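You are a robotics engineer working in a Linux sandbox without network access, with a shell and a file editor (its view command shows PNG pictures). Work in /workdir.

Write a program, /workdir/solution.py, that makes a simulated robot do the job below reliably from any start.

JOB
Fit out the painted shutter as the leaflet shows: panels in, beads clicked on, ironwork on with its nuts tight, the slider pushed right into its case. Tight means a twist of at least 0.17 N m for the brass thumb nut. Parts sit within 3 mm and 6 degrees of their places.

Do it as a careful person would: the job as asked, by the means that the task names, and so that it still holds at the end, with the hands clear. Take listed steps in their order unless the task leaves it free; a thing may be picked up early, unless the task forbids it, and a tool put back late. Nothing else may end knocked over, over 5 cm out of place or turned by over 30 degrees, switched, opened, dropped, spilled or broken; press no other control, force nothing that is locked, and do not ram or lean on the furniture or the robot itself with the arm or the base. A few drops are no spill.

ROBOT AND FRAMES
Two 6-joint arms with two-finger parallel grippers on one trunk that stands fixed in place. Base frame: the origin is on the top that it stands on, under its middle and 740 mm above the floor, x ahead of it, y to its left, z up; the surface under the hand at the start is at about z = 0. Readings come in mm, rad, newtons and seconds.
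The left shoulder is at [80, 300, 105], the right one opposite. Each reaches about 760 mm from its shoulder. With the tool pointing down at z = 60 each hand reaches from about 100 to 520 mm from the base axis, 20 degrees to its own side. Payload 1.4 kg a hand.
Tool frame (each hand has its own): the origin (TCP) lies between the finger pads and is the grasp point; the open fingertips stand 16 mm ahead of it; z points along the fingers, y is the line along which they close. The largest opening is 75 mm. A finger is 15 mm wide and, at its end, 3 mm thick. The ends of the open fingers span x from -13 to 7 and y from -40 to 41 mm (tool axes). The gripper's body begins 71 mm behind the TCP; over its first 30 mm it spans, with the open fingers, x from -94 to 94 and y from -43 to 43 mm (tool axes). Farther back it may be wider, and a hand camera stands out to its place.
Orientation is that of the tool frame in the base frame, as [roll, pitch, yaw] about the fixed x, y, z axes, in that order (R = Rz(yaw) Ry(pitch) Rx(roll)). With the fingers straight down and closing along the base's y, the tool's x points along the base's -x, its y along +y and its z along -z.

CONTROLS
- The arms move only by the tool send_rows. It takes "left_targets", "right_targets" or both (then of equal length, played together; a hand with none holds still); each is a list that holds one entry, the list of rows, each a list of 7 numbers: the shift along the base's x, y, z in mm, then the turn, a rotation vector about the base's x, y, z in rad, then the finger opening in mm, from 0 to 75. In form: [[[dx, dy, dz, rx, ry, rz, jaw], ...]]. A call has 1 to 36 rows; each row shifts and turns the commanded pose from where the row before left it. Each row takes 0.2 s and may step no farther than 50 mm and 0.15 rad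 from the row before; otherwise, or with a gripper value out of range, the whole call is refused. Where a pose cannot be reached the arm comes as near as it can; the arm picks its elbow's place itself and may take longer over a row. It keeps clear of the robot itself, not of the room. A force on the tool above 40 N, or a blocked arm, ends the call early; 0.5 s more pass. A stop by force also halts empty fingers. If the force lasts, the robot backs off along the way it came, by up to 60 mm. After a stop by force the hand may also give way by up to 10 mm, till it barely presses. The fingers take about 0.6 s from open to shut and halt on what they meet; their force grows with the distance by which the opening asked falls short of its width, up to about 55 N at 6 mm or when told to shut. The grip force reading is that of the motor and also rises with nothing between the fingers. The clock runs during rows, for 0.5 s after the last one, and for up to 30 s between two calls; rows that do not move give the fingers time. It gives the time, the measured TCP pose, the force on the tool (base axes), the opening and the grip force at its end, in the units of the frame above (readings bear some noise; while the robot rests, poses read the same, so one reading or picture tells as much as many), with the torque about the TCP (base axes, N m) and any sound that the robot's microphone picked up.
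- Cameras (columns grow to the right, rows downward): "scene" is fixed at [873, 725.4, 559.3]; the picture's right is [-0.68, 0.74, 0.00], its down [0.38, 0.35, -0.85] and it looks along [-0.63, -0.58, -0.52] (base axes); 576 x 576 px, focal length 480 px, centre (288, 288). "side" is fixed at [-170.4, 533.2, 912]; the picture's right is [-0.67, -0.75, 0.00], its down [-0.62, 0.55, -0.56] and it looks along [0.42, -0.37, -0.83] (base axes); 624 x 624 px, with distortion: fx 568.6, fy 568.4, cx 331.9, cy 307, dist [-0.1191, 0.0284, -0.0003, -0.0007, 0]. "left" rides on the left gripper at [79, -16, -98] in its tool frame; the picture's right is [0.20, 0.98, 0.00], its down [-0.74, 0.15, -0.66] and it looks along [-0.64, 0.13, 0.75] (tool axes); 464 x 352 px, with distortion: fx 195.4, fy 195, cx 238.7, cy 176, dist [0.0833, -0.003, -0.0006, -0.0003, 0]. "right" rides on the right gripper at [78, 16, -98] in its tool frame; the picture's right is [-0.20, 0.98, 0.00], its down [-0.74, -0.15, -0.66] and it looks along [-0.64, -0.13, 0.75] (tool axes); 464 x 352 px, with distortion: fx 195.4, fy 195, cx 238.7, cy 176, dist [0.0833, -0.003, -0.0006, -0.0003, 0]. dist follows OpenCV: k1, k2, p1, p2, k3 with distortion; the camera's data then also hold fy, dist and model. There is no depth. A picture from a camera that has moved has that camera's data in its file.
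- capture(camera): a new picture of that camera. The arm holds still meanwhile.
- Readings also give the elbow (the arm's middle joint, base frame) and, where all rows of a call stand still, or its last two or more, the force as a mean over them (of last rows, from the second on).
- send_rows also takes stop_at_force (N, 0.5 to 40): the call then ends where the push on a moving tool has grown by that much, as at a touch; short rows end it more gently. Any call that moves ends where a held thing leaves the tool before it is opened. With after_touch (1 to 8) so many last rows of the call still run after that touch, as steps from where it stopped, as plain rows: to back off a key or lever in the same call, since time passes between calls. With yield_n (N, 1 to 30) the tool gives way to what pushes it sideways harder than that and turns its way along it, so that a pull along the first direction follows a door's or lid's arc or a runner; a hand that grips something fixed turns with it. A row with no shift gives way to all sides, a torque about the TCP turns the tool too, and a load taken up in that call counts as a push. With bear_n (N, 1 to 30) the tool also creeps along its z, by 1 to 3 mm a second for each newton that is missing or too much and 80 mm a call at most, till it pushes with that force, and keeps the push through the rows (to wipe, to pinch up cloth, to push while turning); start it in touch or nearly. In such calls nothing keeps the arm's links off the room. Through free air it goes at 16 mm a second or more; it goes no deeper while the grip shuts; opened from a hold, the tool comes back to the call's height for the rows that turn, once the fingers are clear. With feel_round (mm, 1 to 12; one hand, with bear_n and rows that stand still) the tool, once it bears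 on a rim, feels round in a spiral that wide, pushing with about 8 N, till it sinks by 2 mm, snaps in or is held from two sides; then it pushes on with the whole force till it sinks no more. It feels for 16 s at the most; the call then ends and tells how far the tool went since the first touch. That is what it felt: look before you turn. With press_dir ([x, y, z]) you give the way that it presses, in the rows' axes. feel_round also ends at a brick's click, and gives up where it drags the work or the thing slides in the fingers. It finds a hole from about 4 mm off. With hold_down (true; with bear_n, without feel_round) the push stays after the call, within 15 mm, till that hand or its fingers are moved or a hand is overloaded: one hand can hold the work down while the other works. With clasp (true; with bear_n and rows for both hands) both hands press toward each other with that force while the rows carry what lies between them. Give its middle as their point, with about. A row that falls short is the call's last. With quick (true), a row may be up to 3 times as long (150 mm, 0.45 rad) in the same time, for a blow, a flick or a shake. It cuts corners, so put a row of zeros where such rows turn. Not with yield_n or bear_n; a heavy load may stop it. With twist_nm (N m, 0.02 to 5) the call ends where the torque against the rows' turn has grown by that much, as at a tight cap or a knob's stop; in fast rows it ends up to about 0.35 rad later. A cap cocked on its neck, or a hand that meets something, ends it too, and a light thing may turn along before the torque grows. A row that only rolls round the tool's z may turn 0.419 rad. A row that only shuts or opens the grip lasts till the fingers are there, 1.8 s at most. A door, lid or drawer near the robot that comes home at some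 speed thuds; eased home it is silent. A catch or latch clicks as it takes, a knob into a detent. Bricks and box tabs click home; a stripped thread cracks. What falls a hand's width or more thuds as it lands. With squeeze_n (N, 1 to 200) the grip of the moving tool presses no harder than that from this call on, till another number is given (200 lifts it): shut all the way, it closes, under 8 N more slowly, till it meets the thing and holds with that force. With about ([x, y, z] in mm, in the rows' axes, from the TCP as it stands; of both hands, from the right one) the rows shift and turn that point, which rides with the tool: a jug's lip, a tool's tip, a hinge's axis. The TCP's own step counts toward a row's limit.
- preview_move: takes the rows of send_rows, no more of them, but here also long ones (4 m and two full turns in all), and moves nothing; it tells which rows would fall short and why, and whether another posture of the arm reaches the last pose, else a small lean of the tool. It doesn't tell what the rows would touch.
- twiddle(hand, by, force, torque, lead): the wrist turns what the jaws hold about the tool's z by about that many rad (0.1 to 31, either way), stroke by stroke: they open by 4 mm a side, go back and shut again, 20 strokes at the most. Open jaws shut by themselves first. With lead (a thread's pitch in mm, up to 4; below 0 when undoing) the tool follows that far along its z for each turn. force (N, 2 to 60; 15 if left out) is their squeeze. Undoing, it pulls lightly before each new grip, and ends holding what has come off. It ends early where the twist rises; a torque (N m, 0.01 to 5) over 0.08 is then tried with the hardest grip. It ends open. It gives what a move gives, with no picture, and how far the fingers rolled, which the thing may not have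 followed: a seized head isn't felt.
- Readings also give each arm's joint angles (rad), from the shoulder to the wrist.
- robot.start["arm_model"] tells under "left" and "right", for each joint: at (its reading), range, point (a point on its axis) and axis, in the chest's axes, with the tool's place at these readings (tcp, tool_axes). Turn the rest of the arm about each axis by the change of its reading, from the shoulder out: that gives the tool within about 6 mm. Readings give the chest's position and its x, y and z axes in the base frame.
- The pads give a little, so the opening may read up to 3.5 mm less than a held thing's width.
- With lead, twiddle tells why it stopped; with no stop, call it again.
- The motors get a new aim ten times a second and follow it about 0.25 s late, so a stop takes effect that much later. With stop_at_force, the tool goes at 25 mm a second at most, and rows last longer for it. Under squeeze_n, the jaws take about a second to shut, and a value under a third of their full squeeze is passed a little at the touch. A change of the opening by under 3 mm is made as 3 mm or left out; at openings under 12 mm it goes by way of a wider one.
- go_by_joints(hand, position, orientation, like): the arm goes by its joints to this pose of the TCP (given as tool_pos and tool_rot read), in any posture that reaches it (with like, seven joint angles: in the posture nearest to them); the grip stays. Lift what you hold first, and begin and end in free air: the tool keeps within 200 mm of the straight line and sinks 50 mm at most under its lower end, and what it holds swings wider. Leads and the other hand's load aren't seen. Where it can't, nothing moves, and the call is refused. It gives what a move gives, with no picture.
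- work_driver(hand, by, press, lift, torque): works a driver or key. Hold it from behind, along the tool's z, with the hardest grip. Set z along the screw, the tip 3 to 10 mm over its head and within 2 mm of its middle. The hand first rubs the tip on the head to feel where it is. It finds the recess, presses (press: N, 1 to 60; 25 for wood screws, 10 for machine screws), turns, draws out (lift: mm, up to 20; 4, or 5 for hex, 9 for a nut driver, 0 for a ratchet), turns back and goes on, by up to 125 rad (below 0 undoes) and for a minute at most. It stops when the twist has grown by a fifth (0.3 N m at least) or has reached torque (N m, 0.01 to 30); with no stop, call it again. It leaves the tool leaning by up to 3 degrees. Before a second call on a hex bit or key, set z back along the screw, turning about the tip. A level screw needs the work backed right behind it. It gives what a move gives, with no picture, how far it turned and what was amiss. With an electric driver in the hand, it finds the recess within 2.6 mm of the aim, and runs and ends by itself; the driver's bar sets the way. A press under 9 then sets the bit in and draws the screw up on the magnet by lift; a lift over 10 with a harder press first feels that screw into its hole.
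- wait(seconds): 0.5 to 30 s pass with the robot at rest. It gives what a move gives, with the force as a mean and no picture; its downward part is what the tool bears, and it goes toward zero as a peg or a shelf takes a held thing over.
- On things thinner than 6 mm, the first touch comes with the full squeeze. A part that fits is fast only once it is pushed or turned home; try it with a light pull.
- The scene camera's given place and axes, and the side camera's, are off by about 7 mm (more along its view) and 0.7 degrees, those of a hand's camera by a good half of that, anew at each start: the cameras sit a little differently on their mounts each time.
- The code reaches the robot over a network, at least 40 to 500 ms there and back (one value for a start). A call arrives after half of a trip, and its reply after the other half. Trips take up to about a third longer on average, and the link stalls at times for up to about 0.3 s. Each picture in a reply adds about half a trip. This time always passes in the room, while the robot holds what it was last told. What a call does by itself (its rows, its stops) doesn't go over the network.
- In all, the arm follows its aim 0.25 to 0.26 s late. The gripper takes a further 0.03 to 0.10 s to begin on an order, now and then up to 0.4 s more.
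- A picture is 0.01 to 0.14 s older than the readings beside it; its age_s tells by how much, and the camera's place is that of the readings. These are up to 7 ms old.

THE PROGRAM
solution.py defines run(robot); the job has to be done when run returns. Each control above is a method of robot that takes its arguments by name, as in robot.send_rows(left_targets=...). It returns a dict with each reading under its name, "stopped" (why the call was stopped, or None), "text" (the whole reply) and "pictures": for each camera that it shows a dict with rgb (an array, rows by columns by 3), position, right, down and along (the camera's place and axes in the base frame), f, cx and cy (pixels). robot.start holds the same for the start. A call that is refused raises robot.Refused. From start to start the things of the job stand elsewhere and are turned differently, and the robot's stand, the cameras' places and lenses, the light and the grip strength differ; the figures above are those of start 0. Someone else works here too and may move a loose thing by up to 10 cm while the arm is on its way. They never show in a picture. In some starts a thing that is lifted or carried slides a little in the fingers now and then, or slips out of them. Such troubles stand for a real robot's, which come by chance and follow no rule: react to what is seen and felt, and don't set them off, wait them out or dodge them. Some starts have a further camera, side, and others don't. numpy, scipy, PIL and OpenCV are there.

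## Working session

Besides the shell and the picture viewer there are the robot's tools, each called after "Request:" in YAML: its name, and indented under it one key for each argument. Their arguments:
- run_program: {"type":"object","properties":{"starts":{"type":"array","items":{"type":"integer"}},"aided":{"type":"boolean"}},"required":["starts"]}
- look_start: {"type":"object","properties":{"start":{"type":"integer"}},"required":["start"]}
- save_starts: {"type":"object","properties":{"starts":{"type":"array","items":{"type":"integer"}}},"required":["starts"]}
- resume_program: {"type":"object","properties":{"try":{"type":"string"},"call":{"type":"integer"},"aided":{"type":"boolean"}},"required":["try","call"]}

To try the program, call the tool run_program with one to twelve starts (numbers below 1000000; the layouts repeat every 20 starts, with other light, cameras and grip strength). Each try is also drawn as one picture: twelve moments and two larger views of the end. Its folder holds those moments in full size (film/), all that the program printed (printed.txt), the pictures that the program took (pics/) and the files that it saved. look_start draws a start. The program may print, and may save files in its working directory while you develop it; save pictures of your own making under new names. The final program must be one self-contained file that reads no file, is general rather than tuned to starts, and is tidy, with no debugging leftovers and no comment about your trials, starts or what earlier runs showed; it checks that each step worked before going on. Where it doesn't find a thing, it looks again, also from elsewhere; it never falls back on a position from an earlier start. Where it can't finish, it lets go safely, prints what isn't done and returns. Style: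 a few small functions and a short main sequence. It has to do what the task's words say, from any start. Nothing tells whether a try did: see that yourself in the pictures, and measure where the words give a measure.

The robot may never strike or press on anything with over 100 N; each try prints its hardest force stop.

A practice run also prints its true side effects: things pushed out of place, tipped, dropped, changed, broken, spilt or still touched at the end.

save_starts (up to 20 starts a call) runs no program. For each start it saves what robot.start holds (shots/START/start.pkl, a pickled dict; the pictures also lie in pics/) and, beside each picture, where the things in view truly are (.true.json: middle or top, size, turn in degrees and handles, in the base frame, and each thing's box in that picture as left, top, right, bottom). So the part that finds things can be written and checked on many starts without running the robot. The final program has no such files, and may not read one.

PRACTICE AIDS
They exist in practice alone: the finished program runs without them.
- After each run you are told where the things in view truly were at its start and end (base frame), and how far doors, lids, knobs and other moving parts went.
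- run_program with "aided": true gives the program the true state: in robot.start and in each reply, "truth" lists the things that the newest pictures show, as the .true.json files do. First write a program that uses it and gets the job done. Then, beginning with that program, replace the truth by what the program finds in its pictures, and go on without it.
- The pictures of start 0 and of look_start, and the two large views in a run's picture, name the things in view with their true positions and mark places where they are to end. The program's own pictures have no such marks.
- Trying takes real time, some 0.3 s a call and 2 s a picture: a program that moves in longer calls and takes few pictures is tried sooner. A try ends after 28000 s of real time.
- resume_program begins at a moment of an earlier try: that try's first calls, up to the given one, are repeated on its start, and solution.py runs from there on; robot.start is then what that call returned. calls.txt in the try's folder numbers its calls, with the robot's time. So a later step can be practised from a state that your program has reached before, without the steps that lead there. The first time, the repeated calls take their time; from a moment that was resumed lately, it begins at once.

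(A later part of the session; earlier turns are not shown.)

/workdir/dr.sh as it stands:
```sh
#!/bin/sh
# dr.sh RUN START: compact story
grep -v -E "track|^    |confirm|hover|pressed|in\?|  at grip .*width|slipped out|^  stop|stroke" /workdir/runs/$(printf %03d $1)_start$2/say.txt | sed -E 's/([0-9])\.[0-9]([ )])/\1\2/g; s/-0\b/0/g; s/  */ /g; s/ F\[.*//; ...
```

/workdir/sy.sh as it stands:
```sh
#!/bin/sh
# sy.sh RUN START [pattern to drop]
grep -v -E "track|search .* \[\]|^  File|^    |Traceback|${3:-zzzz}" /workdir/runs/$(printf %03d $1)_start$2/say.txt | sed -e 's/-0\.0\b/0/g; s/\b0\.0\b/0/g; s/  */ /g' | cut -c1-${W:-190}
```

```bash
cd /workdir && cat src/a_model.py
```

```text
"""Fits out the painted shutter: panels, beads, ironwork, nuts and slider.

All poses are 4 x 4 matrices in mm, in shutter axes: the origin lies on the bench under the shutter's
middle, x points toward the hinge side, z up. A part's own origin is the middle of its underside, with
x along its length. The hand cameras fit edge models of the shutter and the parts to each picture;
every such fit also refines a model of the arm's errors.
"""
import copy
import itertools

import cv2
import numpy as np
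from numpy.linalg import inv, norm
from scipy.ndimage import map_coordinates
from scipy.optimize import linprog
from scipy.spatial import ConvexHull
from scipy.spatial.transform import Rotation

# ---------------------------------------------------------------- poses


def shift(x, y, z):
    T = np.eye(4)
    T[:3, 3] = x, y, z
    return T


def turn(axis, angle):
    T, i, j = np.eye(4), (axis + 1) % 3, (axis + 2) % 3
    T[i, i] = T[j, j] = np.cos(angle)
    T[j, i], T[i, j] = np.sin(angle), -np.sin(angle)
    return T


def spot(x, y, z, degrees=0):
    return shift(x, y, z) @ turn(2, np.radians(degrees))


def from_vector(d):
    T = shift(*d[:3])
    T[:3, :3] = cv2.Rodrigues(np.array(d[3:], float))[0]
    return T


def to_vector(T):
    return np.r_[T[:3, 3], Rotation.from_matrix(T[:3, :3]).as_rotvec()]


def carry(T, points):
    return np.asarray(points) @ T[:3, :3].T + T[:3, 3]


def unit(v):
    return v / np.maximum(norm(v, axis=-1, keepdims=True), 1e-9)


def ramp(value, zero, one):
    return ((value - zero) / (one - zero)).clip(0, 1)


def spread(mm, degrees):
    """Standard deviations of a pose, as six numbers."""
    return np.r_[np.broadcast_to(mm, 3), np.radians(np.broadcast_to(degrees, 3))]


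def heading(T):
    return np.degrees(np.arctan2(T[1, 0], T[0, 0]))


def apart(A, B):
    """How far the origins of two poses, and points 50 mm from them, lie apart."""
    return norm(to_vector(inv(A) @ B) * (1, 1, 1, 50, 50, 50))


# ---------------------------------------------------------------- shapes

ANY, RED, PLY, TEAL, ORANGE, BLACK, BRASS, STEEL, BENCH = range(9)
# Weighted log brightness, log red / green and log blue / green of each material.
COLOURS = np.array([[2.05, .17, -.27], [1.98, .60, -.32], [2.20, .16, -.34], [2.18, -.40, -.03],
                    [2.02, .60, -.60], [1.72, .06, -.06], [1.95, .33, -1.2], [2.05, .08, -.10],
                    [2.05, .18, -.26]])
BOARD_RGB = np.array([157, 133, 92])
BOARD, TOP, PLATE = 9.0, 36.7, 3.0    # heights of the board, of the shutter's face and of an iron plate


def box(xs, ys, zs):
    return np.array(list(itertools.product(xs, ys, zs)), float)


def rod(a, b, radius, sides=16):
    axis = unit(np.subtract(b, a))
    u = unit(np.cross(axis, (0, 1, 0) if abs(axis[1]) < .9 else (1, 0, 0)))
    t = np.arange(sides) * 2 * np.pi / sides
    ring = radius * (1 + 3.3 / sides ** 2) * (np.outer(np.cos(t), u) + np.outer(np.sin(t), np.cross(axis, u)))
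    return np.vstack([ring + a, ring + b])


class Shape:
    """Convex solids, each (corners, material), and upright holes, each (x, y, radius), in its plate."""

    def __init__(self, solids, holes=()):
        self.solids, self.holes = solids, holes
        self.corners = np.vstack([corners for corners, _ in solids])
        self.materials = np.array([material for _, material in solids])
        planes, first, ends, faces = [], [], [], []
        for corners, _ in solids:
            hull = ConvexHull(corners)
            sides, face = np.unique(hull.equations.round(4) + 0., axis=0, return_inverse=True)
            first.append(sum(map(len, planes)))
            planes.append(sides)
            face = face.ravel() + first[-1]
            for (f, k), g in np.ndenumerate(hull.neighbors):
                if g > f and face[f] != face[g]:
                    ends.append(corners[np.delete(hull.simplices[f], k)])
                    faces.append((face[f], face[g]))
        self.planes, self.first = np.vstack(planes), np.array(first)
        self.ends, self.faces = np.array(ends), np.array(faces)
        self.radius = norm(self.corners, axis=1).max()
        self.middle = (self.corners.min(0) + self.corners.max(0)) / 2
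        skin = np.linspace(self.ends[:, 0], self.ends[:, 1], 15).reshape(-1, 3)
        self.skin = skin[np.unique((skin // 9).astype(int), axis=0, return_index=True)[1]]

    def hit(self, eye, rays):
        """Multiple of each ray at which it first meets the shape, and the material and the normal there."""
        slope = (rays @ self.planes[:, :3].T + 1e-12).astype(np.float32)
        t = -(self.planes[:, :3] @ eye + self.planes[:, 3]).astype(np.float32) / slope
        enter = np.maximum.reduceat(np.where(slope < 0, t, -1e9), self.first, 1)
        leave = np.minimum.reduceat(np.where(slope > 0, t, 1e9), self.first, 1)
        enter[(enter > leave) | (enter < 0)] = 1e9
        depth = enter.min(1)
        return depth, self.materials[enter.argmin(1)], self.planes[abs(t - depth[:, None]).argmin(1), :3]

    def distance(self, points):
        heights = (points @ self.planes[:, :3].T + self.planes[:, 3]).astype(np.float32)
        return np.maximum.reduceat(heights, self.first, 1).min(1)


STUDS = [(88.3, 125), (88.3, -125), (-93, 175), (-93, 15), (-93, -45)]
PINS = [(88.3, 151), (88.3, 99), (88.3, -99), (88.3, -151), (-77, -165), (-109, -165)]


def shutter_shape():
    """The frame with its rebates, tongues, studs and pins, on its board on the bench."""
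    solids = []
    for zs, x, y in (((TOP - 10, TOP), 46, 55.8), ((BOARD, TOP - 10), 37.4, 47.4)):
        solids += [(box((s * x, s * 125), (-200, 200), zs), RED) for s in (1, -1)]
        solids += [(box((-x, x), ys, zs), RED) for ys in ((-200, -85 - y), (y - 85, 85 - y), (85 + y, 200))]
    for middle, s in itertools.product((85, -85), (1, -1)):
        solids += [(box((s * 47.6, s * 52.4), (middle - 58.5, middle + 58.5), (TOP, TOP + 4.8)), PLY),
                   (box((-29.7, 29.7), (middle + s * 57.6, middle + s * 62.4), (TOP, TOP + 4.8)), PLY),
                   (box((s * 85, s * 137), (2 * middle, 2.5 * middle), (BOARD, BOARD + 10)), PLY)]
    solids += [(rod((x, y, TOP), (x, y, TOP + 13.5), 2.7, 8), STEEL) for x, y in STUDS]
    solids += [(rod((x, y, TOP), (x, y, TOP + 6.6), 2.1, 8), STEEL) for x, y in PINS]
    return Shape(solids + [(box((-149.7, 229.2), (-449, 449), (0, BOARD)), PLY),
                           (box((-900, 900), (-1500, 1500), (-50, 0)), BENCH)])


def bead_shape(length):
    return Shape([(box((.4 - length / 2, length / 2 - .4), (-8.55, 8.55), (.6, 13.1)), TEAL)])


BOW = [(-57, 0, 6), (-40, 0, 25), (-20, 0, 36.8), (20, 0, 36.8), (40, 0, 25), (57, 0, 6)]
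SHUTTER = shutter_shape()
SHAPES = {
    "panel": Shape([(box((-54.9, 54.9), (-45, 45), (1.2, 9.3)), ORANGE),
                    (box((-30, 30), (-20.2, 20.2), (9.3, 20.5)), ORANGE)]),
    "long bead": bead_shape(138),
    "short bead": bead_shape(80),
    "hinge": Shape([(box((-36, 36), (-37, 22), (0, PLATE)), BLACK), (box((-25, 25), (22, 29), (0, PLATE)), BLACK),
                    (rod((-25, 29.6, 7.6), (25, 29.6, 7.6), 7.3), BLACK)],
                   [(0, -14.8, 3.6), (26, -14.8, 3), (-26, -14.8, 3)]),
    "case": Shape([(box((-84, 84), (-22, 22), (0, 3.4)), BLACK),
                   (box((-29, 84), (-8.6, 8.6), (3.4, 18)), BLACK)],
                  [(-69, 0, 3.7), (51, 16, 3.1), (51, -16, 3.1)]),
    "handle": Shape([(box((s * 52, s * 95), (-13, 13), (0, PLATE)), BLACK) for s in (1, -1)]
                    + [(rod(a, b, 5.1, 12), BLACK) for a, b in zip(BOW, BOW[1:])],
                    [(80, 0, 3.6), (-80, 0, 3.6)]),
    "nut": Shape([(rod((0, 0, 8), (0, 0, 19.6), 11.7, 24), BRASS), (rod((0, 0, 0), (0, 0, 8), 7.5), BRASS),
                  (rod((0, 0, -.1), (0, 0, 19.7), 2.7, 12), ANY)]),
    "slider": Shape([(box((-62, 62), (-5, 5), (0, 10)), STEEL),
                     (np.vstack([rod((-41.5, 0, 20.7), (-41.5, 0, 31), 7.8),
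                                 rod((-41.5, 0, 31), (-41.5, 0, 33.6), 5.2)]), BRASS)]),
}
# The leaflet's steps, in order: each kind of part with its places.
STEPS = {
    "panel": [spot(0, y, TOP - 10, 90) for y in (85, -85)],
    "long bead": [spot(x, y, TOP, 90) for y in (85, -85) for x in (50, -50)],
    "short bead": [spot(0, y, TOP) for y in (-145, -25, 25, 145)],
    "hinge": [spot(103.1, y, TOP, -90) for y in (-125, 125)],
    "case": [spot(-93, -114, TOP, -90)],
    "handle": [spot(-93, 95, TOP, -90)],
    "nut": [spot(x, y, TOP + PLATE) for x, y in STUDS],
    "slider": [spot(-93, -150, TOP + 3.8, -90)],
}
UP, OUTSIDE = np.array([0., 0, 1]), np.array([0., -1, 0])
# For each kind: the side it comes from, how far from its place it first meets something, and how far when it is in.
ENTRIES = {"panel": (UP, 11, 0), "long bead": (UP, 5, 0), "short bead": (UP, 13.5, 0), "hinge": (UP, 13.5, 0),
           "case": (UP, 13.5, 0), "handle": (UP, 13.5, 0), "nut": (UP, 10.5, 4.2), "slider": (OUTSIDE, 110.5, 0)}
TWO_WAY = ("panel", "long bead", "short bead", "handle", "nut")    # alike after half a turn
# The stances in which parts may lie besides upright, as degrees of roll about their x.
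ROLLS = {"long bead": (90, -90, 180), "short bead": (90, -90, 180), "handle": (102,), "nut": (62, 90, 180),
         "slider": (82, -82)}


def rolled(kind, degrees):
    return shift(*SHAPES[kind].middle) @ turn(0, np.radians(degrees)) @ shift(*-SHAPES[kind].middle)


def laid(kind, roll):
    """A part's pose when it is rolled so and touches the level 0."""
    corners = SHAPES[kind].corners
    return shift(0, 0, corners[:, 2].min() - carry(rolled(kind, roll), corners)[:, 2].min()) @ rolled(kind, roll)


def stance(kind, pose):
    """The roll of the stance that is nearest to a pose."""
    return max((0, *ROLLS.get(kind, ())), key=lambda roll: (pose @ rolled(kind, -roll))[2, 2])


def variants(kind, pose):
    """The poses in which a part is the same as in this one."""
    turns = range(0, 360, 20) if kind == "nut" else (0, 180) if kind in TWO_WAY else [0]
    return [pose @ spot(0, 0, 0, degrees) for degrees in turns]


def nearest_alike(kind, pose, other):
    """Of the poses that look like this one, the nearest to another.

    A bead's groove is too faint to see; where all else is even, the bead is taken to have tipped outward.
    """
    alike = variants(kind, pose) + (variants(kind, pose @ rolled(kind, 180)) if "bead" in kind else [])
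    return max(alike, key=lambda p: np.trace(p[:3, :3].T @ other[:3, :3]) + .3 * p[:2, 2] @ unit(p[:2, 3]))


def way_to_go(kind, pose, place):
    """How far a part is from its place along its way in; infinite where it is off that way."""
    out, miss = ENTRIES[kind][0], (pose - place)[:3, 3]
    askew = min(norm(to_vector(inv(p) @ pose)[3:]) for p in variants(kind, place))
    return miss @ out if norm(np.cross(miss, out)) < (9 if kind == "slider" else 4.5) and askew < .25 else np.inf


def entered(kind, pose, place):
    return way_to_go(kind, pose, place) < ENTRIES[kind][1] - 2


class Trouble(Exception):
    """A step did not work out."""


class Part:
    """A part where it is believed to be; a held part's pose is relative to the tool."""

    def __init__(self, kind, pose, score=0.):
        self.kind, self.shape, self.pose, self.score = kind, SHAPES[kind], pose, score
        self.fitted = self.whole = self.sure = self.studied = False

    def middle(self):
        return carry(self.pose, self.shape.middle)

    def level(self):
        return (self.pose @ rolled(self.kind, -stance(self.kind, self.pose)))[2, 2] > np.cos(.04)

    def core(self):
        return carry(self.pose, .7 * self.shape.skin + .3 * self.shape.middle)

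    def overlaps(self, other):
        return any(p.shape.distance(carry(inv(p.pose), q.core())).min() < 0 for p, q in ((self, other), (other, self)))
```

```bash
cd /workdir && cat t54.py | head -40; cat off.py | head -30; ls runs 2>/dev/null | tail -5; ls | head -100 | tr '\n' ' '; W=170 ./sy.sh 26 119 "track|mistrust" | grep -n -B6 -A3 "out of reach" | head -40
```

```text
from off import *
def load(run,start,k=-1):
    d=pickle.load(open(lg.rundir(run,start)+'/snaps.pkl','rb'));d=d[sorted(d)[k]]
    job=Job(Fake(pickle.load(open('shots/15/start.pkl','rb'))))
    for k,pose,sc,f in d['parts']:
        p=Part(k,pose,sc);p.fitted=f;p.sure=True;job.parts.append(p)
    for a,v in zip(job.arms,d['arms']): vars(a).update(v);a.parked=False
    return job
if __name__=='__main__':
 for run,start in ((22,9),(22,4),(16,75)):
  job=load(run,start,0);parts=[p for p in job.parts if SHUTTER.distance(p.middle()[None]*(1,1,0)+(0,0,30))[0]>15]
  for kind,deg,dist,ts in (('short bead',0,200,(-40,0,38)),('short bead',180,200,(-40,0,38)),('short bead',90,125,(-110,-50,0,50,110)),('short bead',-90,125,(-100,0,100)),('long bead',90,125,(-80,0,80))):
    o=[]
    for t in ts:
      b=Part(kind,spot(0,0,9,deg)@shift(t,dist+9,0));s,w=shove(job.arms,b,parts)
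      o.append('%.1f %s'%(s,w and '%s %.0f %d'%(w[0].name[0],heading(w[1][0]),w[2])))
    print(start,kind,deg,' | '.join(o))
import sys,pickle,time,types
sys.path.insert(0,'/workdir')
import lg,lay
src=''.join(open(f'/workdir/src/{n}.py').read() for n in ('a_model','b_vision','c_arm','d_plan','e_job'))
exec(compile(src,'src','exec'))
np.set_printoptions(precision=1,suppress=True,linewidth=170)
def say(*a,end='\n'):print(*a,end=end)
class Fake:
    def __init__(s,start): s.start=start
    def capture(s,camera): return {'pictures':{camera:s.pic}}
def survey(run,start):
    L=pickle.load(open(lg.rundir(run,start)+'/log.pkl','rb'));R=Fake(L[0][2])
    arms={n:Arm(R,n,set()) for n in('left','right')};views={'left':[],'right':[],'scene':[]}
    for n,k,r in L:
        if 'left_tool_pos' in r:last=r
        if n=='capture':
            c=k['camera'];R.pic=r['pictures'][c]
            if c in arms: arms[c].reply=last;views[c].append(arms[c].capture())
            else: views[c].append(View(R.pic))
    return R,arms,views
def frame_truth(i):
    lb=[t['centre'] for t in lay.truth(i%20) if t['name'].startswith('long')]
    return min(c[0] for c in lb)+25,lb[0][1]+305
def overlay(view,parts=(),s=2,held=None,mount=None,shutter=True):
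    im=cv2.resize((255*(view.rgb/255)**.75).astype(np.uint8),None,fx=s,fy=s,interpolation=cv2.INTER_CUBIC)
    back=inv(view.pose);scene=[(SHUTTER,back)]+[(p.shape,back@p.pose) for p in parts]
    if held is not None: scene.append((held.shape,inv(mount)@held.pose))
    for k,(sh,po) in enumerate(scene):
        if k==0 and not shutter: continue
        pts=outline(view,sh,po,scene,False)[0]
026_start107
026_start112
026_start115
026_start117
026_start119
NOTES.md ba.py cal.py cl.py col.py dr.sh ed.py exp fin.py fing.pkl fing.py fr.py geo.py jt.py kin0.py lay.py lg.py link2log.py mk.sh mk14.sh mkd.sh mock.py ns.py off.py ortho.py pics q.py replay.py rp.py runs shots solution.py src st.py start0 su.sh sy.sh t1.py t10.py t11.py t12.py t13.py t14.py t15.py t16.py t17.py t18.py t19.py t2.py t20.py t21.py t22.py t23.py t24.py t3.py t30.py t31.py t32.py t33.py t34.py t35.py t35b.py t36.py t37.py t38.py t39.py t4.py t40.py t41.py t42.py t43.py t44.py t45.py t46.py t47.py t48.py t49.py t5.py t50.py t51.py t52.py t53.py t54.py t55.py t56.py t57.py t58.py t59.py t6.py t60.py t61.py t62.py t7.py t8.py t9.py tmp v vw.py wl.sh 35- confirm 155 0.77 (-0.4 0.3 -0.2 0 0 -0.8) 0.00
36- confirm 157 0.82 (-0.8 0.1 0.1 -0.1 0.1 -0.2) 0.00
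37- at grip (0.5 -0.9 0.4 0 -0.2 0) width 15.0 (-0.3 -0.4 -0.3 -0.1 -0.2 0.1)
38- INJECT go (np.float64(-3.5), np.float64(-19.6), 0)
39- TROUBLE 176 let go on purpose F[-1.4 1.3 -0.5] w74.8 
40- locate 0.70 183 hinge 3 0.15 0.10 0.26 0.04 0.00 0.00 0.00 0.00 0.00 0.00 0.00 0.69 0.70 0.69 0.69 0.70 0.69 0.69 0.69 0.69 0.69 0.70 (127.2 127.2 35.4 -40.4 40.5 -83.3)
41: TROUBLE 183 it is out of reach F[-1.7 1.1 -1.2] w74.8 
42- locate 0.71 190 hinge 3 0.14 0.13 0.15 0.00 0.01 0.00 0.00 0.00 0.00 0.00 0.03 0.71 0.71 0.71 0.71 0.71 0.71 0.71 0.71 0.71 0.71 0.71 (127.1 127.1 35.5 -40.6 40.6 -83.2)
43: TROUBLE 190 it is out of reach F[ 1.6 0.6 -0.4] w74.8 
44- locate 0.73 197 hinge 3 0.13 0.04 0.03 0.04 0.02 0.13 0.15 0.10 0.00 0.02 0.02 0.73 0.73 0.73 0.73 0.73 0.73 0.73 0.73 0.73 0.73 0.73 (127.1 127.1 35.5 -40.5 40.6 -83.1)
45: TROUBLE 197 it is out of reach F[-2.2 0. -0.6] w74.8 
46- locate 0.72 204 hinge 3 0.12 0.08 0.25 0.00 0.00 0.00 0.00 0.00 0.00 0.00 0.12 0.72 0.72 0.72 0.72 0.72 0.72 0.72 0.72 0.72 0.72 0.72 (127.2 127.2 35.4 -40.7 40.7 -83.3)
47: TROUBLE 204 it is out of reach F[-2.2 0.3 -0.3] w74.8 
48- locate 0.74 211 hinge 3 0.05 0.02 0.02 0.03 0.06 0.07 0.10 0.06 0.02 0.07 0.13 0.74 0.74 0.74 0.74 0.74 0.74 0.74 0.74 0.74 0.74 0.74 (127.1 127.2 35.4 -40.7 40.6 -83.3)
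49: TROUBLE 211 it is out of reach F[-0.6 0. 0.5] w74.8 
50- locate 0.75 218 hinge 3 0.23 0.03 0.03 0.04 0.02 0.14 0.15 0.12 0.00 0.01 0.02 0.75 0.74 0.74 0.75 0.74 0.74 0.74 0.74 0.74 0.75 0.75 (127.1 127.1 35.4 -40.6 40.6 -83.2)
51: TROUBLE 218 it is out of reach F[-1.8 0.6 -1.2] w74.8 
52- locate 0.72 225 hinge 3 0.08 0.02 0.01 0.02 0.12 0.10 0.02 0.00 0.00 0.03 0.16 0.72 0.71 0.71 0.71 0.71 0.71 0.71 0.72 0.71 0.72 0.72 (127.1 127.2 35.5 -40.6 40.6 -83.2)
53: TROUBLE 225 it is out of reach F[0.2 0.7 0.8] w74.8 
54- locate 0.73 232 hinge 3 0.03 0.03 0.02 0.03 0.17 0.07 0.03 0.00 0.00 0.09 0.29 0.73 0.73 0.73 0.73 0.73 0.73 0.73 0.73 0.73 0.73 0.73 (127.1 127.2 35.6 -40.6 40.6 -83.3)
55: TROUBLE 232 it is out of reach F[-1.1 0.5 -0.3] w74.8 
56- locate 0.71 239 hinge 3 0.14 0.12 0.19 0.15 0.00 0.00 0.00 0.00 0.00 0.00 0.08 0.71 0.70 0.70 0.71 0.71 0.71 0.71 0.71 0.71 0.70 0.71 (127.1 127.0 35.4 -40.6 40.6 -83.3)
57: TROUBLE 239 it is out of reach F[-1.2 0.1 -0.9] w74.8 
58- locate 0.74 247 hinge 3 0.05 0.02 0.02 0.03 0.11 0.09 0.10 0.05 0.02 0.07 0.11 0.74 0.74 0.73 0.74 0.74 0.74 0.74 0.74 0.73 0.74 0.74 (127.1 127.1 35.5 -40.6 40.6 -83.2)
59: TROUBLE 247 it is out of reach F[1.4 0.1 0.6] w74.8 
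60- locate 0.74 255 hinge 3 0.05 0.02 0.02 0.04 0.06 0.08 0.10 0.06 0.02 0.05 0.11 0.73 0.73 0.73 0.74 0.73 0.73 0.73 0.73 0.73 0.73 0.74 (127.0 127.2 35.6 -40.7 40.6 -83.2)
61: TROUBLE 255 it is out of reach F[-0.1 0.6 0.7] w74.8 
62- locate 0.72 262 hinge 3 0.06 0.02 0.02 0.02 0.08 0.08 0.10 0.05 0.01 0.07 0.11 0.72 0.71 0.71 0.72 0.71 0.72 0.71 0.72 0.71 0.71 0.72 (127.2 127.1 35.5 -40.6 40.5 -83.4)
63: TROUBLE 262 it is out of reach F[ 1.4 0.1 -0.2] w74.8 
64- locate 0.76 270 hinge 3 0.23 0.04 0.04 0.03 0.02 0.40 0.12 0.11 0.00 0.03 0.01 0.76 0.76 0.76 0.76 0.76 0.76 0.76 0.76 0.76 0.76 0.76 (127.1 127.1 35.4 -40.6 40.6 -83.1)
65: TROUBLE 270 it is out of reach F[-1.2 0.4 -0.4] w74.8 
66- locate 0.73 277 hinge 3 0.11 0.02 0.03 0.05 0.02 0.40 0.16 0.12 0.01 0.01 0.03 0.73 0.72 0.71 0.72 0.73 0.72 0.72 0.73 0.73 0.72 0.72 (127.1 127.1 35.6 -40.6 40.6 -83.2)
67: TROUBLE 277 it is out of reach F[-0.5 0.5 0. ] w74.8 
68- locate 0.71 284 hinge 3 0.13 0.11 0.18 0.14 0.00 0.00 0.00 0.00 0.00 0.00 0.12 0.71 0.71 0.71 0.71 0.71 0.71 0.71 0.71 0.71 0.71 0.71 (127.2 127.2 35.5 -40.7 40.6 -83.4)
69: TROUBLE 284 it is out of reach F[-1.9 0.5 -0.9] w74.8 
70- locate 0.74 292 hinge 3 0.05 0.01 0.01 0.02 0.08 0.13 0.10 0.04 0.02 0.05 0.11 0.74 0.74 0.74 0.74 0.74 0.74 0.74 0.74 0.73 0.74 0.74 (127.1 127.1 35.5 -40.7 40.6 -83.2)
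71: TROUBLE 292 it is out of reach F[-1. 0.7 -0.2] w74.8 
72- locate 0.71 299 hinge 3 0.06 0.02 0.02 0.03 0.06 0.08 0.11 0.04 0.02 0.05 0.10 0.71 0.71 0.71 0.71 0.71 0.71 0.71 0.71 0.71 0.71 0.71 (127.1 127.0 35.5 -40.6 40.7 -83.3)
73: TROUBLE 299 it is out of reach F[ 1.6 -0.3 0.9] w74.8 
74- locate 0.73 306 hinge 3 0.12 0.12 0.16 0.13 0.00 0.00 0.00 0.00 0.00 0.00 0.01 0.73 0.73 0.72 0.73 0.73 0.73 0.73 0.73 0.73 0.73 0.73 (127.1 127.1 35.5 -40.6 40.6 -83.3)
```

```bash
cd /workdir && grep -n "ROLLS\|stance(" src/*.py | cut -c1-170; W=190 ./sy.sh 26 103 "track|mistrust" | sed -n 1,50p; ./dr.sh 26 119 | tail -8 | cut -c1-200
```

```text
src/a_model.py:133:    def distance(self, points):
src/a_model.py:201:ROLLS = {"long bead": (90, -90, 180), "short bead": (90, -90, 180), "handle": (102,), "nut": (62, 90, 180),
src/a_model.py:215:def stance(kind, pose):
src/a_model.py:217:    return max((0, *ROLLS.get(kind, ())), key=lambda roll: (pose @ rolled(kind, -roll))[2, 2])
src/a_model.py:261:        return (self.pose @ rolled(self.kind, -stance(self.kind, self.pose)))[2, 2] > np.cos(.04)
src/a_model.py:267:        return any(p.shape.distance(carry(inv(p.pose), q.core())).min() < 0 for p, q in ((self, other), (other, self)))
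src/b_vision.py:347:    for degrees, roll in ways.get(kind, [(0, stance(kind, pose))]):
src/b_vision.py:413:        part.score *= .7 if part.pose[2, 2] < 0 and kind not in ROLLS else 1    # flat parts seldom turn over
src/b_vision.py:445:    for roll in (0, *ROLLS[kind]) if kind in ("handle", "slider") else [0]:
src/d_plan.py:96:    gaps = [(shape.distance(carry(inv(pose), points)) - radii).min() for shape, pose in things + near]
src/d_plan.py:99:        gaps.append(FINGER.distance(np.c_[x, abs(y) - opening / 2, z]).min())
src/d_plan.py:202:            if (SHUTTER.distance(above - (0, 0, 4)).max() < 0 and SHUTTER.distance(above).min() > 1.5
src/d_plan.py:203:                    and all(thing.distance(carry(inv(there), np.vstack([above, above + 24 * UP]))).min() > 12
src/d_plan.py:216:    kind, roll, others = part.kind, stance(part.kind, part.pose), [p for p in parts if p is not part]
src/e_job.py:94:        return part.shape.materials[0] == BLACK and np.median(TRUNK.distance(skin * (1, 1, 0))) < 8
src/e_job.py:334:        lying = laid(part.kind, stance(part.kind, pose))
src/e_job.py:457:            roll = stance(kind, DOWN @ arm.held.pose)
0.76 0.74 0.75 0.75 0.78 0.69 0.62 [-12.7 13.6 -1.2] [-0.1 -1.2 -0.2 0.7 0.1 -2.4 0.8 0.8] [143.6 157. 153.1]
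0.67 0.71 0.77 0.69 0.71 0.75 0.70 [ 4.4 9.4 -1.4] [ 0.2 -1.3 -0.7 0.8 1. 0.9 2.9 1.3] [109.1 101.1 96. ]
 locate 0.82 42 short bead 3 0.80 0.52 0.40 0.61 0.63 0.71 0.82 0.54 0.42 0.61 0.64 0.81 0.70 0.74 0.70 0.71 0.70 0.71 0.72 0.70 0.71 0.73 (-172.9 182.9 18.8 -153.0 -91.4 -4.3)
start 18 missing [] lo0.89 lo0.87 pa0.86 lo0.86 lo0.86 pa0.84 ha0.77 hi0.87 ca0.77 sh0.85 sh0.83 hi0.77 nu0.83 nu0.83 sh0.77 nu0.80 nu0.79 nu0.78 sl0.52 sh0.82
short bead 42 left tilt -30 cost 8.3 (-172.6 183.6 5.2 1.8 -2.9 61.7) -> (-90.0 80.0 36.7 0 0 90.0)
 confirm 45 0.69 (0.4 -1.6 0.3 -1.3 -2.0 -1.4) 0.00
 confirm 47 0.64 (-0.3 -0.7 0.1 -6.9 0.2 1.5) 0.00
 at grip (3.0 0.7 -1.0 -0.1 0.9 -0.2) width 17.3 (2.2 -0.4 0.7 0.4 0.7 -0.3)
 at grip (4.2 4.8 -0.7 -1.7 3.2 -0.5) TROUBLE 56 the hand does not get to it F[ 1.3 1.2 -0.3] w30.2 row 2: FORCE
 locate 0.75 63 short bead 3 0.69 0.75 0.17 0.68 (-172.3 182.3 2.9 0.2 -1.7 63.5)
short bead 63 left tilt -30 cost 10.4 (-172.3 182.3 2.9 0.2 -1.7 63.5) -> (-90.0 80.0 36.7 0 0 90.0)
 shove? 63 26.5 5.7
 confirm 65 0.74 (0.2 -0.8 0 0 0 -1.1) 0.00
 confirm 67 0.62 (0.1 0 0.1 0 0 0.3) 0.00
 at grip (8.2 0.6 -9.9 0 1.2 -0.3) TROUBLE 69 the hand does not get to it F[-0.4 -0.4 -0.2] w29.5 row 2: FORCE
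 locate 0.71 76 short bead 3 0.71 0.12 0.14 0.71 (-170.5 181.5 4.7 -7.1 -8.4 62.9)
short bead 76 left tilt -30 cost 13.6 (-170.5 181.5 4.7 -7.1 -8.4 62.9) -> (-90.0 80.0 36.7 0 0 90.0)
 shove? 76 26.5 8.9
 confirm 78 0.89 (-0.5 0.4 -0.3 2.2 0.8 0.4) 0.00
 confirm 80 0.84 (0.1 -0.1 0.6 0.4 0 -0.3) 0.00
 at grip (4.9 0.3 -6.9 -0.3 0.8 0) TROUBLE 83 the hand does not get to it F[-0.1 -0.2 0.7] w29.5 row 2: FORCE
 locate 0.75 90 short bead 3 0.75 0.10 0.14 0.71 (-170.8 181.6 4.5 -6.1 -7.4 63.0)
short bead 90 left tilt -30 cost 13.6 (-170.8 181.6 4.5 -6.1 -7.4 63.0) -> (-90.0 80.0 36.7 0 0 90.0)
 shove? 90 26.5 8.9
 confirm 92 0.88 (-0.4 -0.2 0.2 -0.4 1.0 0.2) 0.00
 confirm 94 0.82 (-0.1 0.3 0 0.9 0.5 0.2) 0.00
 at grip (7.2 0 -6.3 -0.4 1.8 -0.5) TROUBLE 96 the hand does not get to it F[ 0.1 1.1 -0.6] w29.9 row 2: FORCE
 locate 0.73 103 short bead 3 0.73 0.11 0.13 0.73 (-172.2 182.3 3.0 0.1 -2.3 63.2)
short bead 103 left tilt -30 cost 16.6 (-172.2 182.3 3.0 0.1 -2.3 63.2) -> (-90.0 80.0 36.7 0 0 90.0)
 shove? 103 26.5 11.8
 confirm 105 0.75 (0.1 -0.8 0 0 0 -1.0) 0.00
 confirm 107 0.59 (-0.1 0.1 0.1 0 0 0.1) 0.00
 at grip (8.8 2.2 -7.9 -0.3 1.4 -0.4) TROUBLE 109 the hand does not get to it F[-0.4 -0.2 -0.5] w29.9 row 2: FORCE
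 locate 0.77 116 short bead 3 0.73 0.11 0.10 0.77 (-172.3 182.2 3.0 0 -1.7 63.4)
short bead 116 left tilt -15 cost 17.4 (-172.3 182.2 3.0 0 -1.7 63.4) -> (-90.0 80.0 36.7 0 0 90.0)
 shove? 116 26.5 13.4
 confirm 118 0.47 (-0.1 -0.5 0.1 0 0 -1.0) 0.00
 confirm 120 0.32 (-0.8 -0.2 0.1 0 0 -0.5) 0.00
 at grip (6.4 4.4 -0.6 -1.0 2.0 0) TROUBLE 126 the hand does not get to it F[-4.5 7.8 30.5] w29.2 
 locate 0.74 134 short bead 3 0.74 0.73 0.11 0.73 (-170.8 181.5 4.2 -6.0 -8.5 62.9)
short bead 134 left tilt -30 cost 20.3 (-170.8 181.5 4.2 -6.0 -8.5 62.9) -> (-90.0 80.0 36.7 0 0 90.0)
 shove? 134 26.5 15.6
 confirm 136 0.86 (-0.5 0.4 0.2 2.1 0.9 0.2) 0.00
 confirm 138 0.80 (0.3 -0.2 1.3 0.2 -0.2 -0.6) 0.00
 at grip (5.9 1.1 -4.6 -0.3 1.0 -0.3) TROUBLE 140 the hand does not get to it F[0.1 0.5 0. ] w29.5 row 2: FORCE
 locate 0.73 148 short bead 3 0.72 0.71 0.16 0.73 (-172.3 182.4 3.2 -0.3 -1.7 63.4)
short bead 148 left tilt -15 cost 20.2 (-172.3 182.4 3.2 -0.3 -1.7 63.4) -> (-90.0 80.0 36.7 0 0 90.0)
 shove? 148 26.5 16.2
 confirm 150 0.46 (-0.5 -0.7 0.1 0 0 -1.1) 0.00
 confirm 152 0.31 (-0.6 0.2 0.1 0 0 -0.3) 0.00
handle 457 left tilt -5 cost 0 (185 105 8 0 0 89) -> (-93 95 36 0 0 -90)
 INJECT go (np.float64(-7), np.float64(-5), 0)
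 TROUBLE 479 let go on purpose
 locate 0.61 486 handle 3 (-215 93 24 -89 85 -44)
 TROUBLE 486 it is out of reach
 locate 0.29 493 handle 3 (-218 93 14 75 85 66)
OVERTIME
calls 494 previews 41 cpu 1007 waited 942 wall 2401 sim 1667 MB 169
```

```bash
cd /workdir && sed -n 255,454p src/b_vision.py
```

```text
    return sorted(((best[r, c], c * cell, r * cell, angles[scores[:, r, c].argmax()]) for r, c in peaks))[::-1][:most]


def shutter_match(views, middle, half, angles):
    """The pose of the red frame that best explains the views."""
    image = 0
    for view in views:
        colour, seen, corner = top_view(view, middle, half, TOP, 3)
        red = likeness(colour, RED)
        image = image + seen * (red - (1 - red) * ramp(colour[..., 2], -.2, -.3) * ramp(colour[..., 0], 1.9, 2.1))
    found = best_matches([(image, [corners for corners, _ in SHUTTER.solids[:5]])], angles, 3, 24, 0, 1)
    _, x, y, degrees = found[0] if found else (0, half, half, 0)
    return spot(corner[0] + x, corner[1] + y, 0, degrees)


def camera_guesses(view, doubt):
    """Poses that a camera may have, the more the greater the doubt, each also shifted to where the shutter is seen."""
    expected, count = view.pose, 6 if np.trace(doubt[3:, 3:]) < .006 else 24
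    for d in [np.zeros(6), *np.random.default_rng(0).multivariate_normal(np.zeros(6), doubt, count)]:
        probe = copy.copy(view)
        probe.pose = expected @ from_vector(d)
        yield probe.pose
        yield inv(shutter_match([probe], (0, 0), 330, range(-14, 15, 2))) @ probe.pose


def ground(points, parts=()):
    """Heights of what lies uppermost at some points."""
    eye = np.r_[points[:, :2].mean(0), 5000]
    scene = [(SHUTTER, shift(*-eye))] + [(p.shape, shift(*-eye) @ p.pose) for p in parts]
    return (1 - cast(scene, points * (1, 1, 0) - eye)[0].clip(max=1)) * eye[2]


def resting(shape, pose, parts):
    """The poses in which a shape may rest about there: level, and aslant where it lies across an edge."""
    middle, skin = carry(pose, shape.middle), carry(pose, shape.skin)
    under = ground(skin, parts)
    poses = [shift(0, 0, np.sort(under)[len(under) // 2] - skin[:, 2].min() + shape.corners[:, 2].min()) @ pose]
    if np.ptp(under) > 2:
        lift, a, b = linprog([1, 0, 0], -np.c_[np.ones(len(skin)), (skin - middle)[:, :2]], skin[:, 2] - under,
                             bounds=[(None, None), (-.5, .5), (-.5, .5)]).x
        poses.append(shift(*middle) @ from_vector([0, 0, lift, *np.arctan([b, -a]), 0]) @ shift(*-middle) @ pose)
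    return poses


def on_sight_line(view, seen, kind, degrees, roll, parts):
    """Resting poses of a part, so turned and rolled, whose middle the camera sees where it sees a point."""
    shape, sight, poses = SHAPES[kind], view.pose[:3, 3] - seen, []
    for level in (BOARD, 0, 25, 45):
        pose = spot(0, 0, level, degrees) @ laid(kind, roll)
        middle = carry(pose, shape.middle)
        pose = shift(*seen + sight * (middle - seen)[2] / sight[2] - middle) @ pose
        for guess in resting(shape, pose, parts):
            higher = carry(guess, shape.middle)[2] - middle[2]
            guess = shift(*sight[:2] * higher / sight[2], 0) @ guess
            if abs(higher) < 11 and all(apart(guess, other) > 2 for other in poses):
                poses.append(guess)
    return poses


def inside_score(views, part):
    """From 0 to 1: whether the part's body has its colour and enough of it is in view."""
    mix, score = np.random.default_rng(0), 1.
    for material in set(part.shape.materials) - {STEEL, ANY}:
        points = np.vstack([mix.dirichlet(np.full(len(corners), 1.5 / len(corners)), 60) @ corners
                            for corners, m in part.shape.solids if m == material])
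        pixels = [view.pixels(carry(inv(view.pose) @ part.pose, points)) for view in views]
        seen = np.array([view.shows(u) for view, u in zip(views, pixels)])
        colour = np.array([tint(view.colours(u[None])[0]) for view, u in zip(views, pixels)])
        like = np.maximum(likeness(colour, material), shaded(colour, material))
        score *= ramp(seen.mean(1).max(), .1, .4) * ramp((like * seen).sum() / (seen.sum() + 1), .1, .6)
    return score


def refit(views, kind, pose, others):
    """A part that lies about there, fitted and scored. Only several views can tell its height and its slant."""
    part = Part(kind, pose)
    doubt = spread((8, 8, .4), (.3, .3, 8)) if part.level() else spread((8, 8, 2), (5, 5, 8))
    fit_part(views, part, others, doubt, (5, 3, 3, 2, 2) if kind == "nut" else (8, 5, 3, 2, 2))
    if len(views) > 1:
        fit_part(views, part, others, spread(2, 3), (5, 3, 2, 2))
    buried = ramp(ground(part.core()) - part.core()[:, 2], 4, 10).mean()
    part.score *= inside_score(views, part) * ramp(buried, .45, .2)
    return part


def examine(views, kind, pose, others):
    """The part that best fits the views, of those that lie about there in any of the ways that look much alike."""
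    ways = {"hinge": [(degrees, 0) for degrees in (0, 90, 180, 270)], "case": [(0, 0), (180, 0)],
            "long bead": [(0, 0), (0, 90)], "short bead": [(0, 0), (0, 90)],
            "nut": [(0, 0), (0, 180)] + list(itertools.product(range(0, 360, 20), (62, 90)))}
    found, seen = [Part(kind, pose)], carry(pose, SHAPES[kind].middle)
    far = norm(views[0].pose[:3, 3] - seen) > 290
    for degrees, roll in ways.get(kind, [(0, stance(kind, pose))]):
        found += [refit(views, kind, guess, others)
                  for guess in on_sight_line(views[0], seen, kind, heading(pose) + degrees, roll, others)]
        if kind == "nut" and len(views) == 1 and (far or not .2 < max(p.score for p in found) < .68):
            break
    return max(found, key=lambda p: p.score * (1 if p.pose[2, 2] > .998 else .93))


def coverage(views, shape, point, others):
    """A function that tells, for poses of a shape near a point, how much of its colour they cover in the views."""
    chance, corner = np.random.default_rng(0), np.r_[point[:2] - 140, -10]
    cells = np.moveaxis(np.indices((70, 70, 28)), 0, -1) * 4. + corner
    columns, votes = cells.reshape(-1, 28, 3), []
    buried = (ground(columns[:, 0], others).reshape(70, 70, 1) - cells[..., 2]).clip(-8, 8)
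    for view in views:
        there = carry(inv(view.pose), columns)
        pixels, scene = view.pixels(there), scene_of(view, others)
        seen = view.shows(pixels) & np.stack([cast(scene, there[:, k])[0] > .98 for k in range(28)], 1)
        colour, material = tint(view.colours(pixels)), shape.materials[0]
        like = np.maximum(2 * ramp(likeness(colour, material), 0, .5), 1.2 * shaded(colour, material))
        votes.append((seen * (like - 1)).reshape(buried.shape))
    body = np.vstack([chance.dirichlet(np.full(len(c), 1.5 / len(c)), 3000) @ c for c, _ in shape.solids])
    areas = [len(np.unique(np.delete(body, axis, 1) // 3, axis=0)) for axis in range(3)]
    body = chance.choice(body[np.unique(body // 5, axis=0, return_index=True)[1]], 100)

    def covered(poses):
        points = np.moveaxis(poses[:, :3, :3] @ body.T + poses[:, :3, 3:] - corner[:, None], 1, 0) / 4
        total = -sum(areas) * map_coordinates(buried, points, order=1, cval=8).clip(0).mean(1)
        for view, vote in zip(views, votes):
            sight = unit(view.pose[:3, 3] - poses[:, :3, 3])[:, None] @ poses[:, :3, :3]
            total += abs(sight[:, 0]) @ areas * map_coordinates(vote, points, order=1).mean(1)
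        return total

    return covered


def climb(covered, kind, point):
    """Unlike poses of a part near a point that cover much of its colour, found by many random climbs."""
    chance, leads = np.random.default_rng(0), []
    state = np.c_[chance.uniform(-100, 100, (600, 3)) * (1, 1, .25) + (*point[:2], 30), chance.normal(0, (1, 1, 2), (600, 3))]
    poses, scores = np.tile(np.eye(4), (600, 1, 1)), np.full(600, -np.inf)
    for k, step in enumerate(np.geomspace(1.5, .1, 120)):
        tried, moved = state + step * chance.normal(0, spread(12, 20), state.shape), poses.copy()
        moved[:, :3, :3] = Rotation.from_rotvec(tried[:, 3:]).as_matrix()
        moved[:, :3, 3] = tried[:, :3] - moved[:, :3, :3] @ SHAPES[kind].middle
        score = covered(moved)
        better = score > scores
        state[better], poses[better], scores[better] = tried[better], moved[better], score[better]
        if k == 20:    # all go on from the best spots, each in its own turn
            state[:, :3], scores[:] = chance.choice(state[np.argsort(-scores)[:20], :3], 600), -np.inf
    for pose in poses[np.argsort(-scores)[:300]]:
        if len(leads) < 16 and all(apart(nearest_alike(kind, pose, lead), lead) > 16 for lead in leads):
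            leads.append(pose)
    return leads


def tumbled(views, last, others):
    """Ways, at any slant, in which a part may lie near where it last was, that explain the views well."""
    kind, shape, chance = last.kind, last.shape, np.random.default_rng(0)
    covered = coverage([view.without(others, shape.materials[0]) for view in views], shape, last.middle(), others)
    leads, centred = climb(covered, kind, last.middle()), shift(*-shape.middle)

    def fitted(pose):
        pose = fit_part(views, Part(kind, pose), others, spread(8, 16), (10, 10, 8, 6, 6, 4)).pose
        part = refit(views, kind, pose, others)
        part.score *= ramp(covered(part.pose[None])[0] / max(covered(leads[0][None])[0], 1), .15, .5)
        part.score *= .7 if part.pose[2, 2] < 0 and kind not in ROLLS else 1    # flat parts seldom turn over
        return part

    def propped(degrees, slant):
        pose = spot(*carry(leads[0], shape.middle), degrees) @ from_vector([0, 0, 0, *slant]) @ centred
        skin = carry(pose, shape.skin)
        return shift(0, 0, (ground(skin, others) - skin[:, 2]).max().clip(0, 10)) @ pose

    leads += [leads[0] @ inv(centred) @ spot(0, 0, 0, degrees) @ centred @ rolled(kind, roll)
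              for degrees in range(0, 360, 90) for roll in (0, 180)]
    found = list(map(fitted, leads))
    for degrees in sorted(range(-180, 180, 20), key=abs):    # its shadow may have misled the climbs as to its turn
        if max(p.score for p in found) < .6:
            found += [fitted(propped(heading(last.pose) + degrees, slant)) for slant in box((-.4, 0, .4), (-.3, 0, .3), [0])]
    best = max(found, key=lambda p: p.score)
    return [best] + [fitted(best.pose @ from_vector(d)) for d in chance.normal(0, spread(3, 5), (10, 6))]


def plan_layers(view, kind, roll, middle, half, fitted):
    """For each material of a part: how much the view from above looks like it, and the part's low solids of it."""
    layers = []
    for material in set(SHAPES[kind].materials) - {ANY}:
        solids = [carry(laid(kind, roll), corners) for corners, m in SHAPES[kind].solids if m == material]
        height = solids[0][:, 2].mean()
        colour, seen, _ = top_view(view.without(fitted, material), middle[:2], half, middle[2] + height + 1, 2)
        layers.append((likeness(colour, material) * seen, [c for c in solids if c[:, 2].mean() < height + 12]))
    return layers


def detect(view, kind, middle, half, fitted):
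    """Loose parts of one kind that the view shows on or near a level square, best first."""
    found = []
    for roll in (0, *ROLLS[kind]) if kind in ("handle", "slider") else [0]:
        layers = plan_layers(view, kind, roll, middle, half, fitted)
        angles = range(0, 1 if kind == "nut" else 180 if kind in TWO_WAY and not roll else 360, 6)
        if min(image.sum() for image, _ in layers) > 20:
            poses = [spot(*np.add(middle, (x - half, y - half, 0)), degrees) @ laid(kind, roll)
                     for _, x, y, degrees in best_matches(layers, angles, 2, 12, .25, 3 if roll else 6)]
            found += [examine([view], kind, pose, fitted) for pose in poses if pose[0, 3] < 300]
    return sorted((p for p in found if p.pose[0, 3] < 260), key=lambda p: -p.score)
```

```bash
cd /workdir && cat t55.py; cat rp.py | head -30; cat jt.py; python jt.py 26 103 66 72; python rp.py 26 103 65,67 2
```

```text
from rp import *
r=Run(25,103)
def rd(rep,a='left'):
    T=shift(*rep[a+'_tool_pos']);T[:3,:3]=Rotation.from_euler('xyz',rep[a+'_tool_rot']).as_matrix();return T
for look,stop in ((376,380),(391,393),(477,480),(432,436),(523,529),(582,588)):
    k=r.K[look];tool=k['pose']@inv(k['mount'])@inv(rd(r.L[look-1][2]))@rd(r.L[stop][2])
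    hp=hand_points(30);pts=carry(tool,hp[:,:3]);d=SHUTTER.distance(pts)-hp[:,3];i=np.argsort(d)[:2]
    print(stop,mm(tool),[(hp[j,:3].tolist(),pts[j].round(1).tolist(),round(float(d[j]),1)) for j in i])
from off import *
class Run:
    def __init__(s,run,st=None):
        s.d=lg.rundir(run,st);s.L=lg.log(run,st);s.K={k['n']:k for k in pickle.load(open(s.d+'/looks.pkl','rb'))}
    def get(s,n):
        k=s.K[n];v=View(s.L[n][2]['pictures'][k['arm']]);v.pose=k['pose'].copy();v.width=k['width'];v.rgb*=k.get('gains',1)
        arm=Arm.__new__(Arm);arm.mount=k['mount'];arm.side=1 if k['arm']=='left' else -1;arm.mask_hand(v)
        parts=[]
        for kind,pose,f in k['parts']:
            parts.append(Part(kind,pose));parts[-1].fitted=f
        p=k['part'] and Part(*k['part'])
        return v,parts,p,(k['mount'] if k['held'] else None)
    def index(s):
        print(' '.join('%d:%s%s%.2f'%(n,k['part'][0][:2],'H' if k['held'] else '',k['part'][2]) for n,k in s.K.items() if k['part']))
def detail(v,parts,p,mount,S=2,w=None,size=(620,470),gam=.65,dots=True):
    back=inv(v.pose);scene=[(SHUTTER,back)]+[(q.shape,back@q.pose) for q in parts];which=[0]+[i+1 for i,q in enumerate(parts) if q.fitted]
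    c=v.centre
    if p:
        scene.append((p.shape,(back if mount is None else inv(mount))@p.pose));which.append(len(scene)-1)
        if w:c=v.pixels(scene[-1][1][:3,3])
    S=size[0]/(w or 464);M=np.array([[S,0,size[0]/2-S*c[0]],[0,S,size[1]/2-S*c[1]]])
    im=cv2.warpAffine((255*(v.rgb/255)**gam*(.75+.25*v.free[...,None])).astype(np.uint8),M,size,flags=cv2.INTER_CUBIC)
    for i in which if dots else []:
        pts,nrm,mv,sides,fl=outline(v,*scene[i],scene,bool(p) and i==len(scene)-1);u=v.pixels(pts);off,mer=find_edges(v,u,nrm,sides,2)
        for q,o,m,n in zip(u,off,mer,nrm):
            a=tuple(np.rint(M@np.r_[q,1]).astype(int));own=p and i==len(scene)-1
            cv2.circle(im,a,1,((0,255,0) if own else (0,160,255)) if m>.35 else (255,255,0) if m>0 else (255,0,255),-1)
            if m>0 and abs(o)>.7:cv2.line(im,a,tuple(np.rint(M@np.r_[q+o*n,1]).astype(int)),(255,255,255))
    return im
def show(r,ns,path='v/a.png',cols=3,**k):
"""jt.py RUN START FROM TO: calls with joints"""
import lg,numpy as np,sys,re
np.set_printoptions(precision=1,suppress=True,linewidth=200)
L=lg.log(int(sys.argv[1]),int(sys.argv[2]))
for n in range(int(sys.argv[3]),int(sys.argv[4])+1):
    c,k,r=L[n]
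    if c=='capture':print(n,'cap');continue
    a='left' if 'left_targets' in k else 'right'
    rows=np.array(k[a+'_targets'][0])
    t=' / '.join(l for l in r.get('text','').split('\n') if 'reach' in l or 'stopped' in l)
    t=re.sub(r'; the commanded pose.*|\((left|right) hand\)|(left|right) hand out of reach, approached as far as the arm can: |\(1 is at the shoulder\)','',t)
    s=' '.join(map(str,(n,a[0],len(rows),rows.sum(0)[:6]*(1,1,1,57.3,57.3,57.3),{x[:4]:b for x,b in k.items() if 'targets' not in x and x!='press_dir'} or '',np.array(r[a+'_tool_pos']),np.delete(r[a+'_joint angles'],2).tolist(),'F',np.array(r[a+'_force']),r[a+'_gripper_width'],t[:110])))
    print(re.sub(' +',' ',s).replace(',',''))
66 l 2 [ 3.2 -0.2 -31. 0.2 -0. -0.1] {'stop': 20} [176.2 325.9 52.2] [-0.661 0.079 2.281 1.286 1.356 0.374] F [ 0. 0. -0.1] 29.5 
67 cap
68 l 2 [-1.2 -4.7 -5.6 0.1 -0.2 0.1] {'stop': 20} [175.4 322.3 46.7] [-0.653 0.077 2.307 1.257 1.349 0.382] F [0. 0.2 0. ] 29.5 
69 l 2 [ -0.3 -0.9 -17.2 0.2 -0.1 0.1] {'stop': 20} [173.5 319.4 42.3] [-0.653 0.096 2.321 1.241 1.346 0.384] F [-0.4 -0.4 -0.2] 29.5 stopped in row 2 : the force on the tool changed by as much as was asked
70 l 2 [ 0.1 -0.4 30.1 -0. 0. -0. ] [175.1 320.4 71.1] [-0.651 0.03 2.253 1.367 1.344 0.386] F [0.5 1. 0.1] 29.5 
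71 l 4 [-6.4 8.8 38.3 17.6 -5.2 13.2] [169. 330.2 108.9] [-0.688 -0.33 2.229 1.445 1.449 0.628] F [-0.3 -0.7 -0.4] 74.9 
72 cap
```

View /workdir/v/a.png

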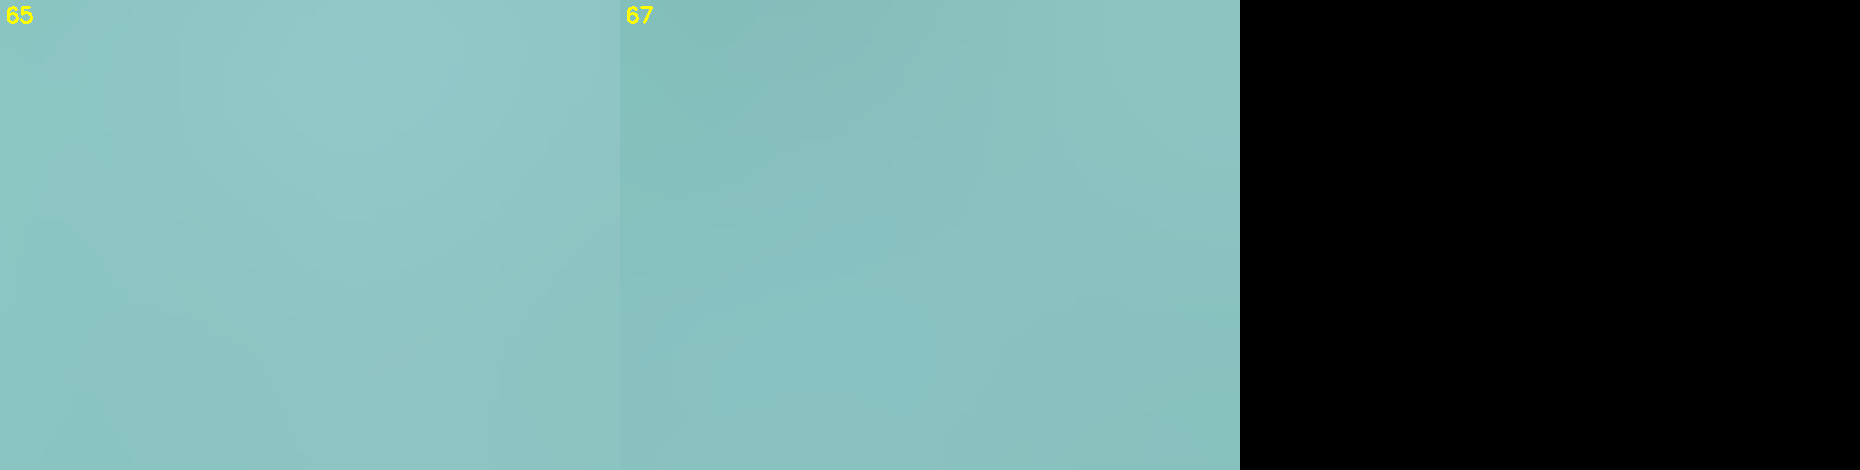

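```bash
cd /workdir && python rp.py 26 103 65,67,120; ls runs/026_start103 runs/026_start103/film 2>/dev/null | head -30
```

```text
runs/026_start103:
calls.txt
film
film.png
log.stream
looks.pkl
pics
printed.txt
say.txt
snaps.pkl
solution.py

runs/026_start103/film:
00_0s.png
01_64s.png
02_140s.png
03_191s.png
04_264s.png
05_370s.png
06_456s.png
07_631s.png
08_868s.png
09_1073s.png
10_1272s.png
11_1449s.png
```

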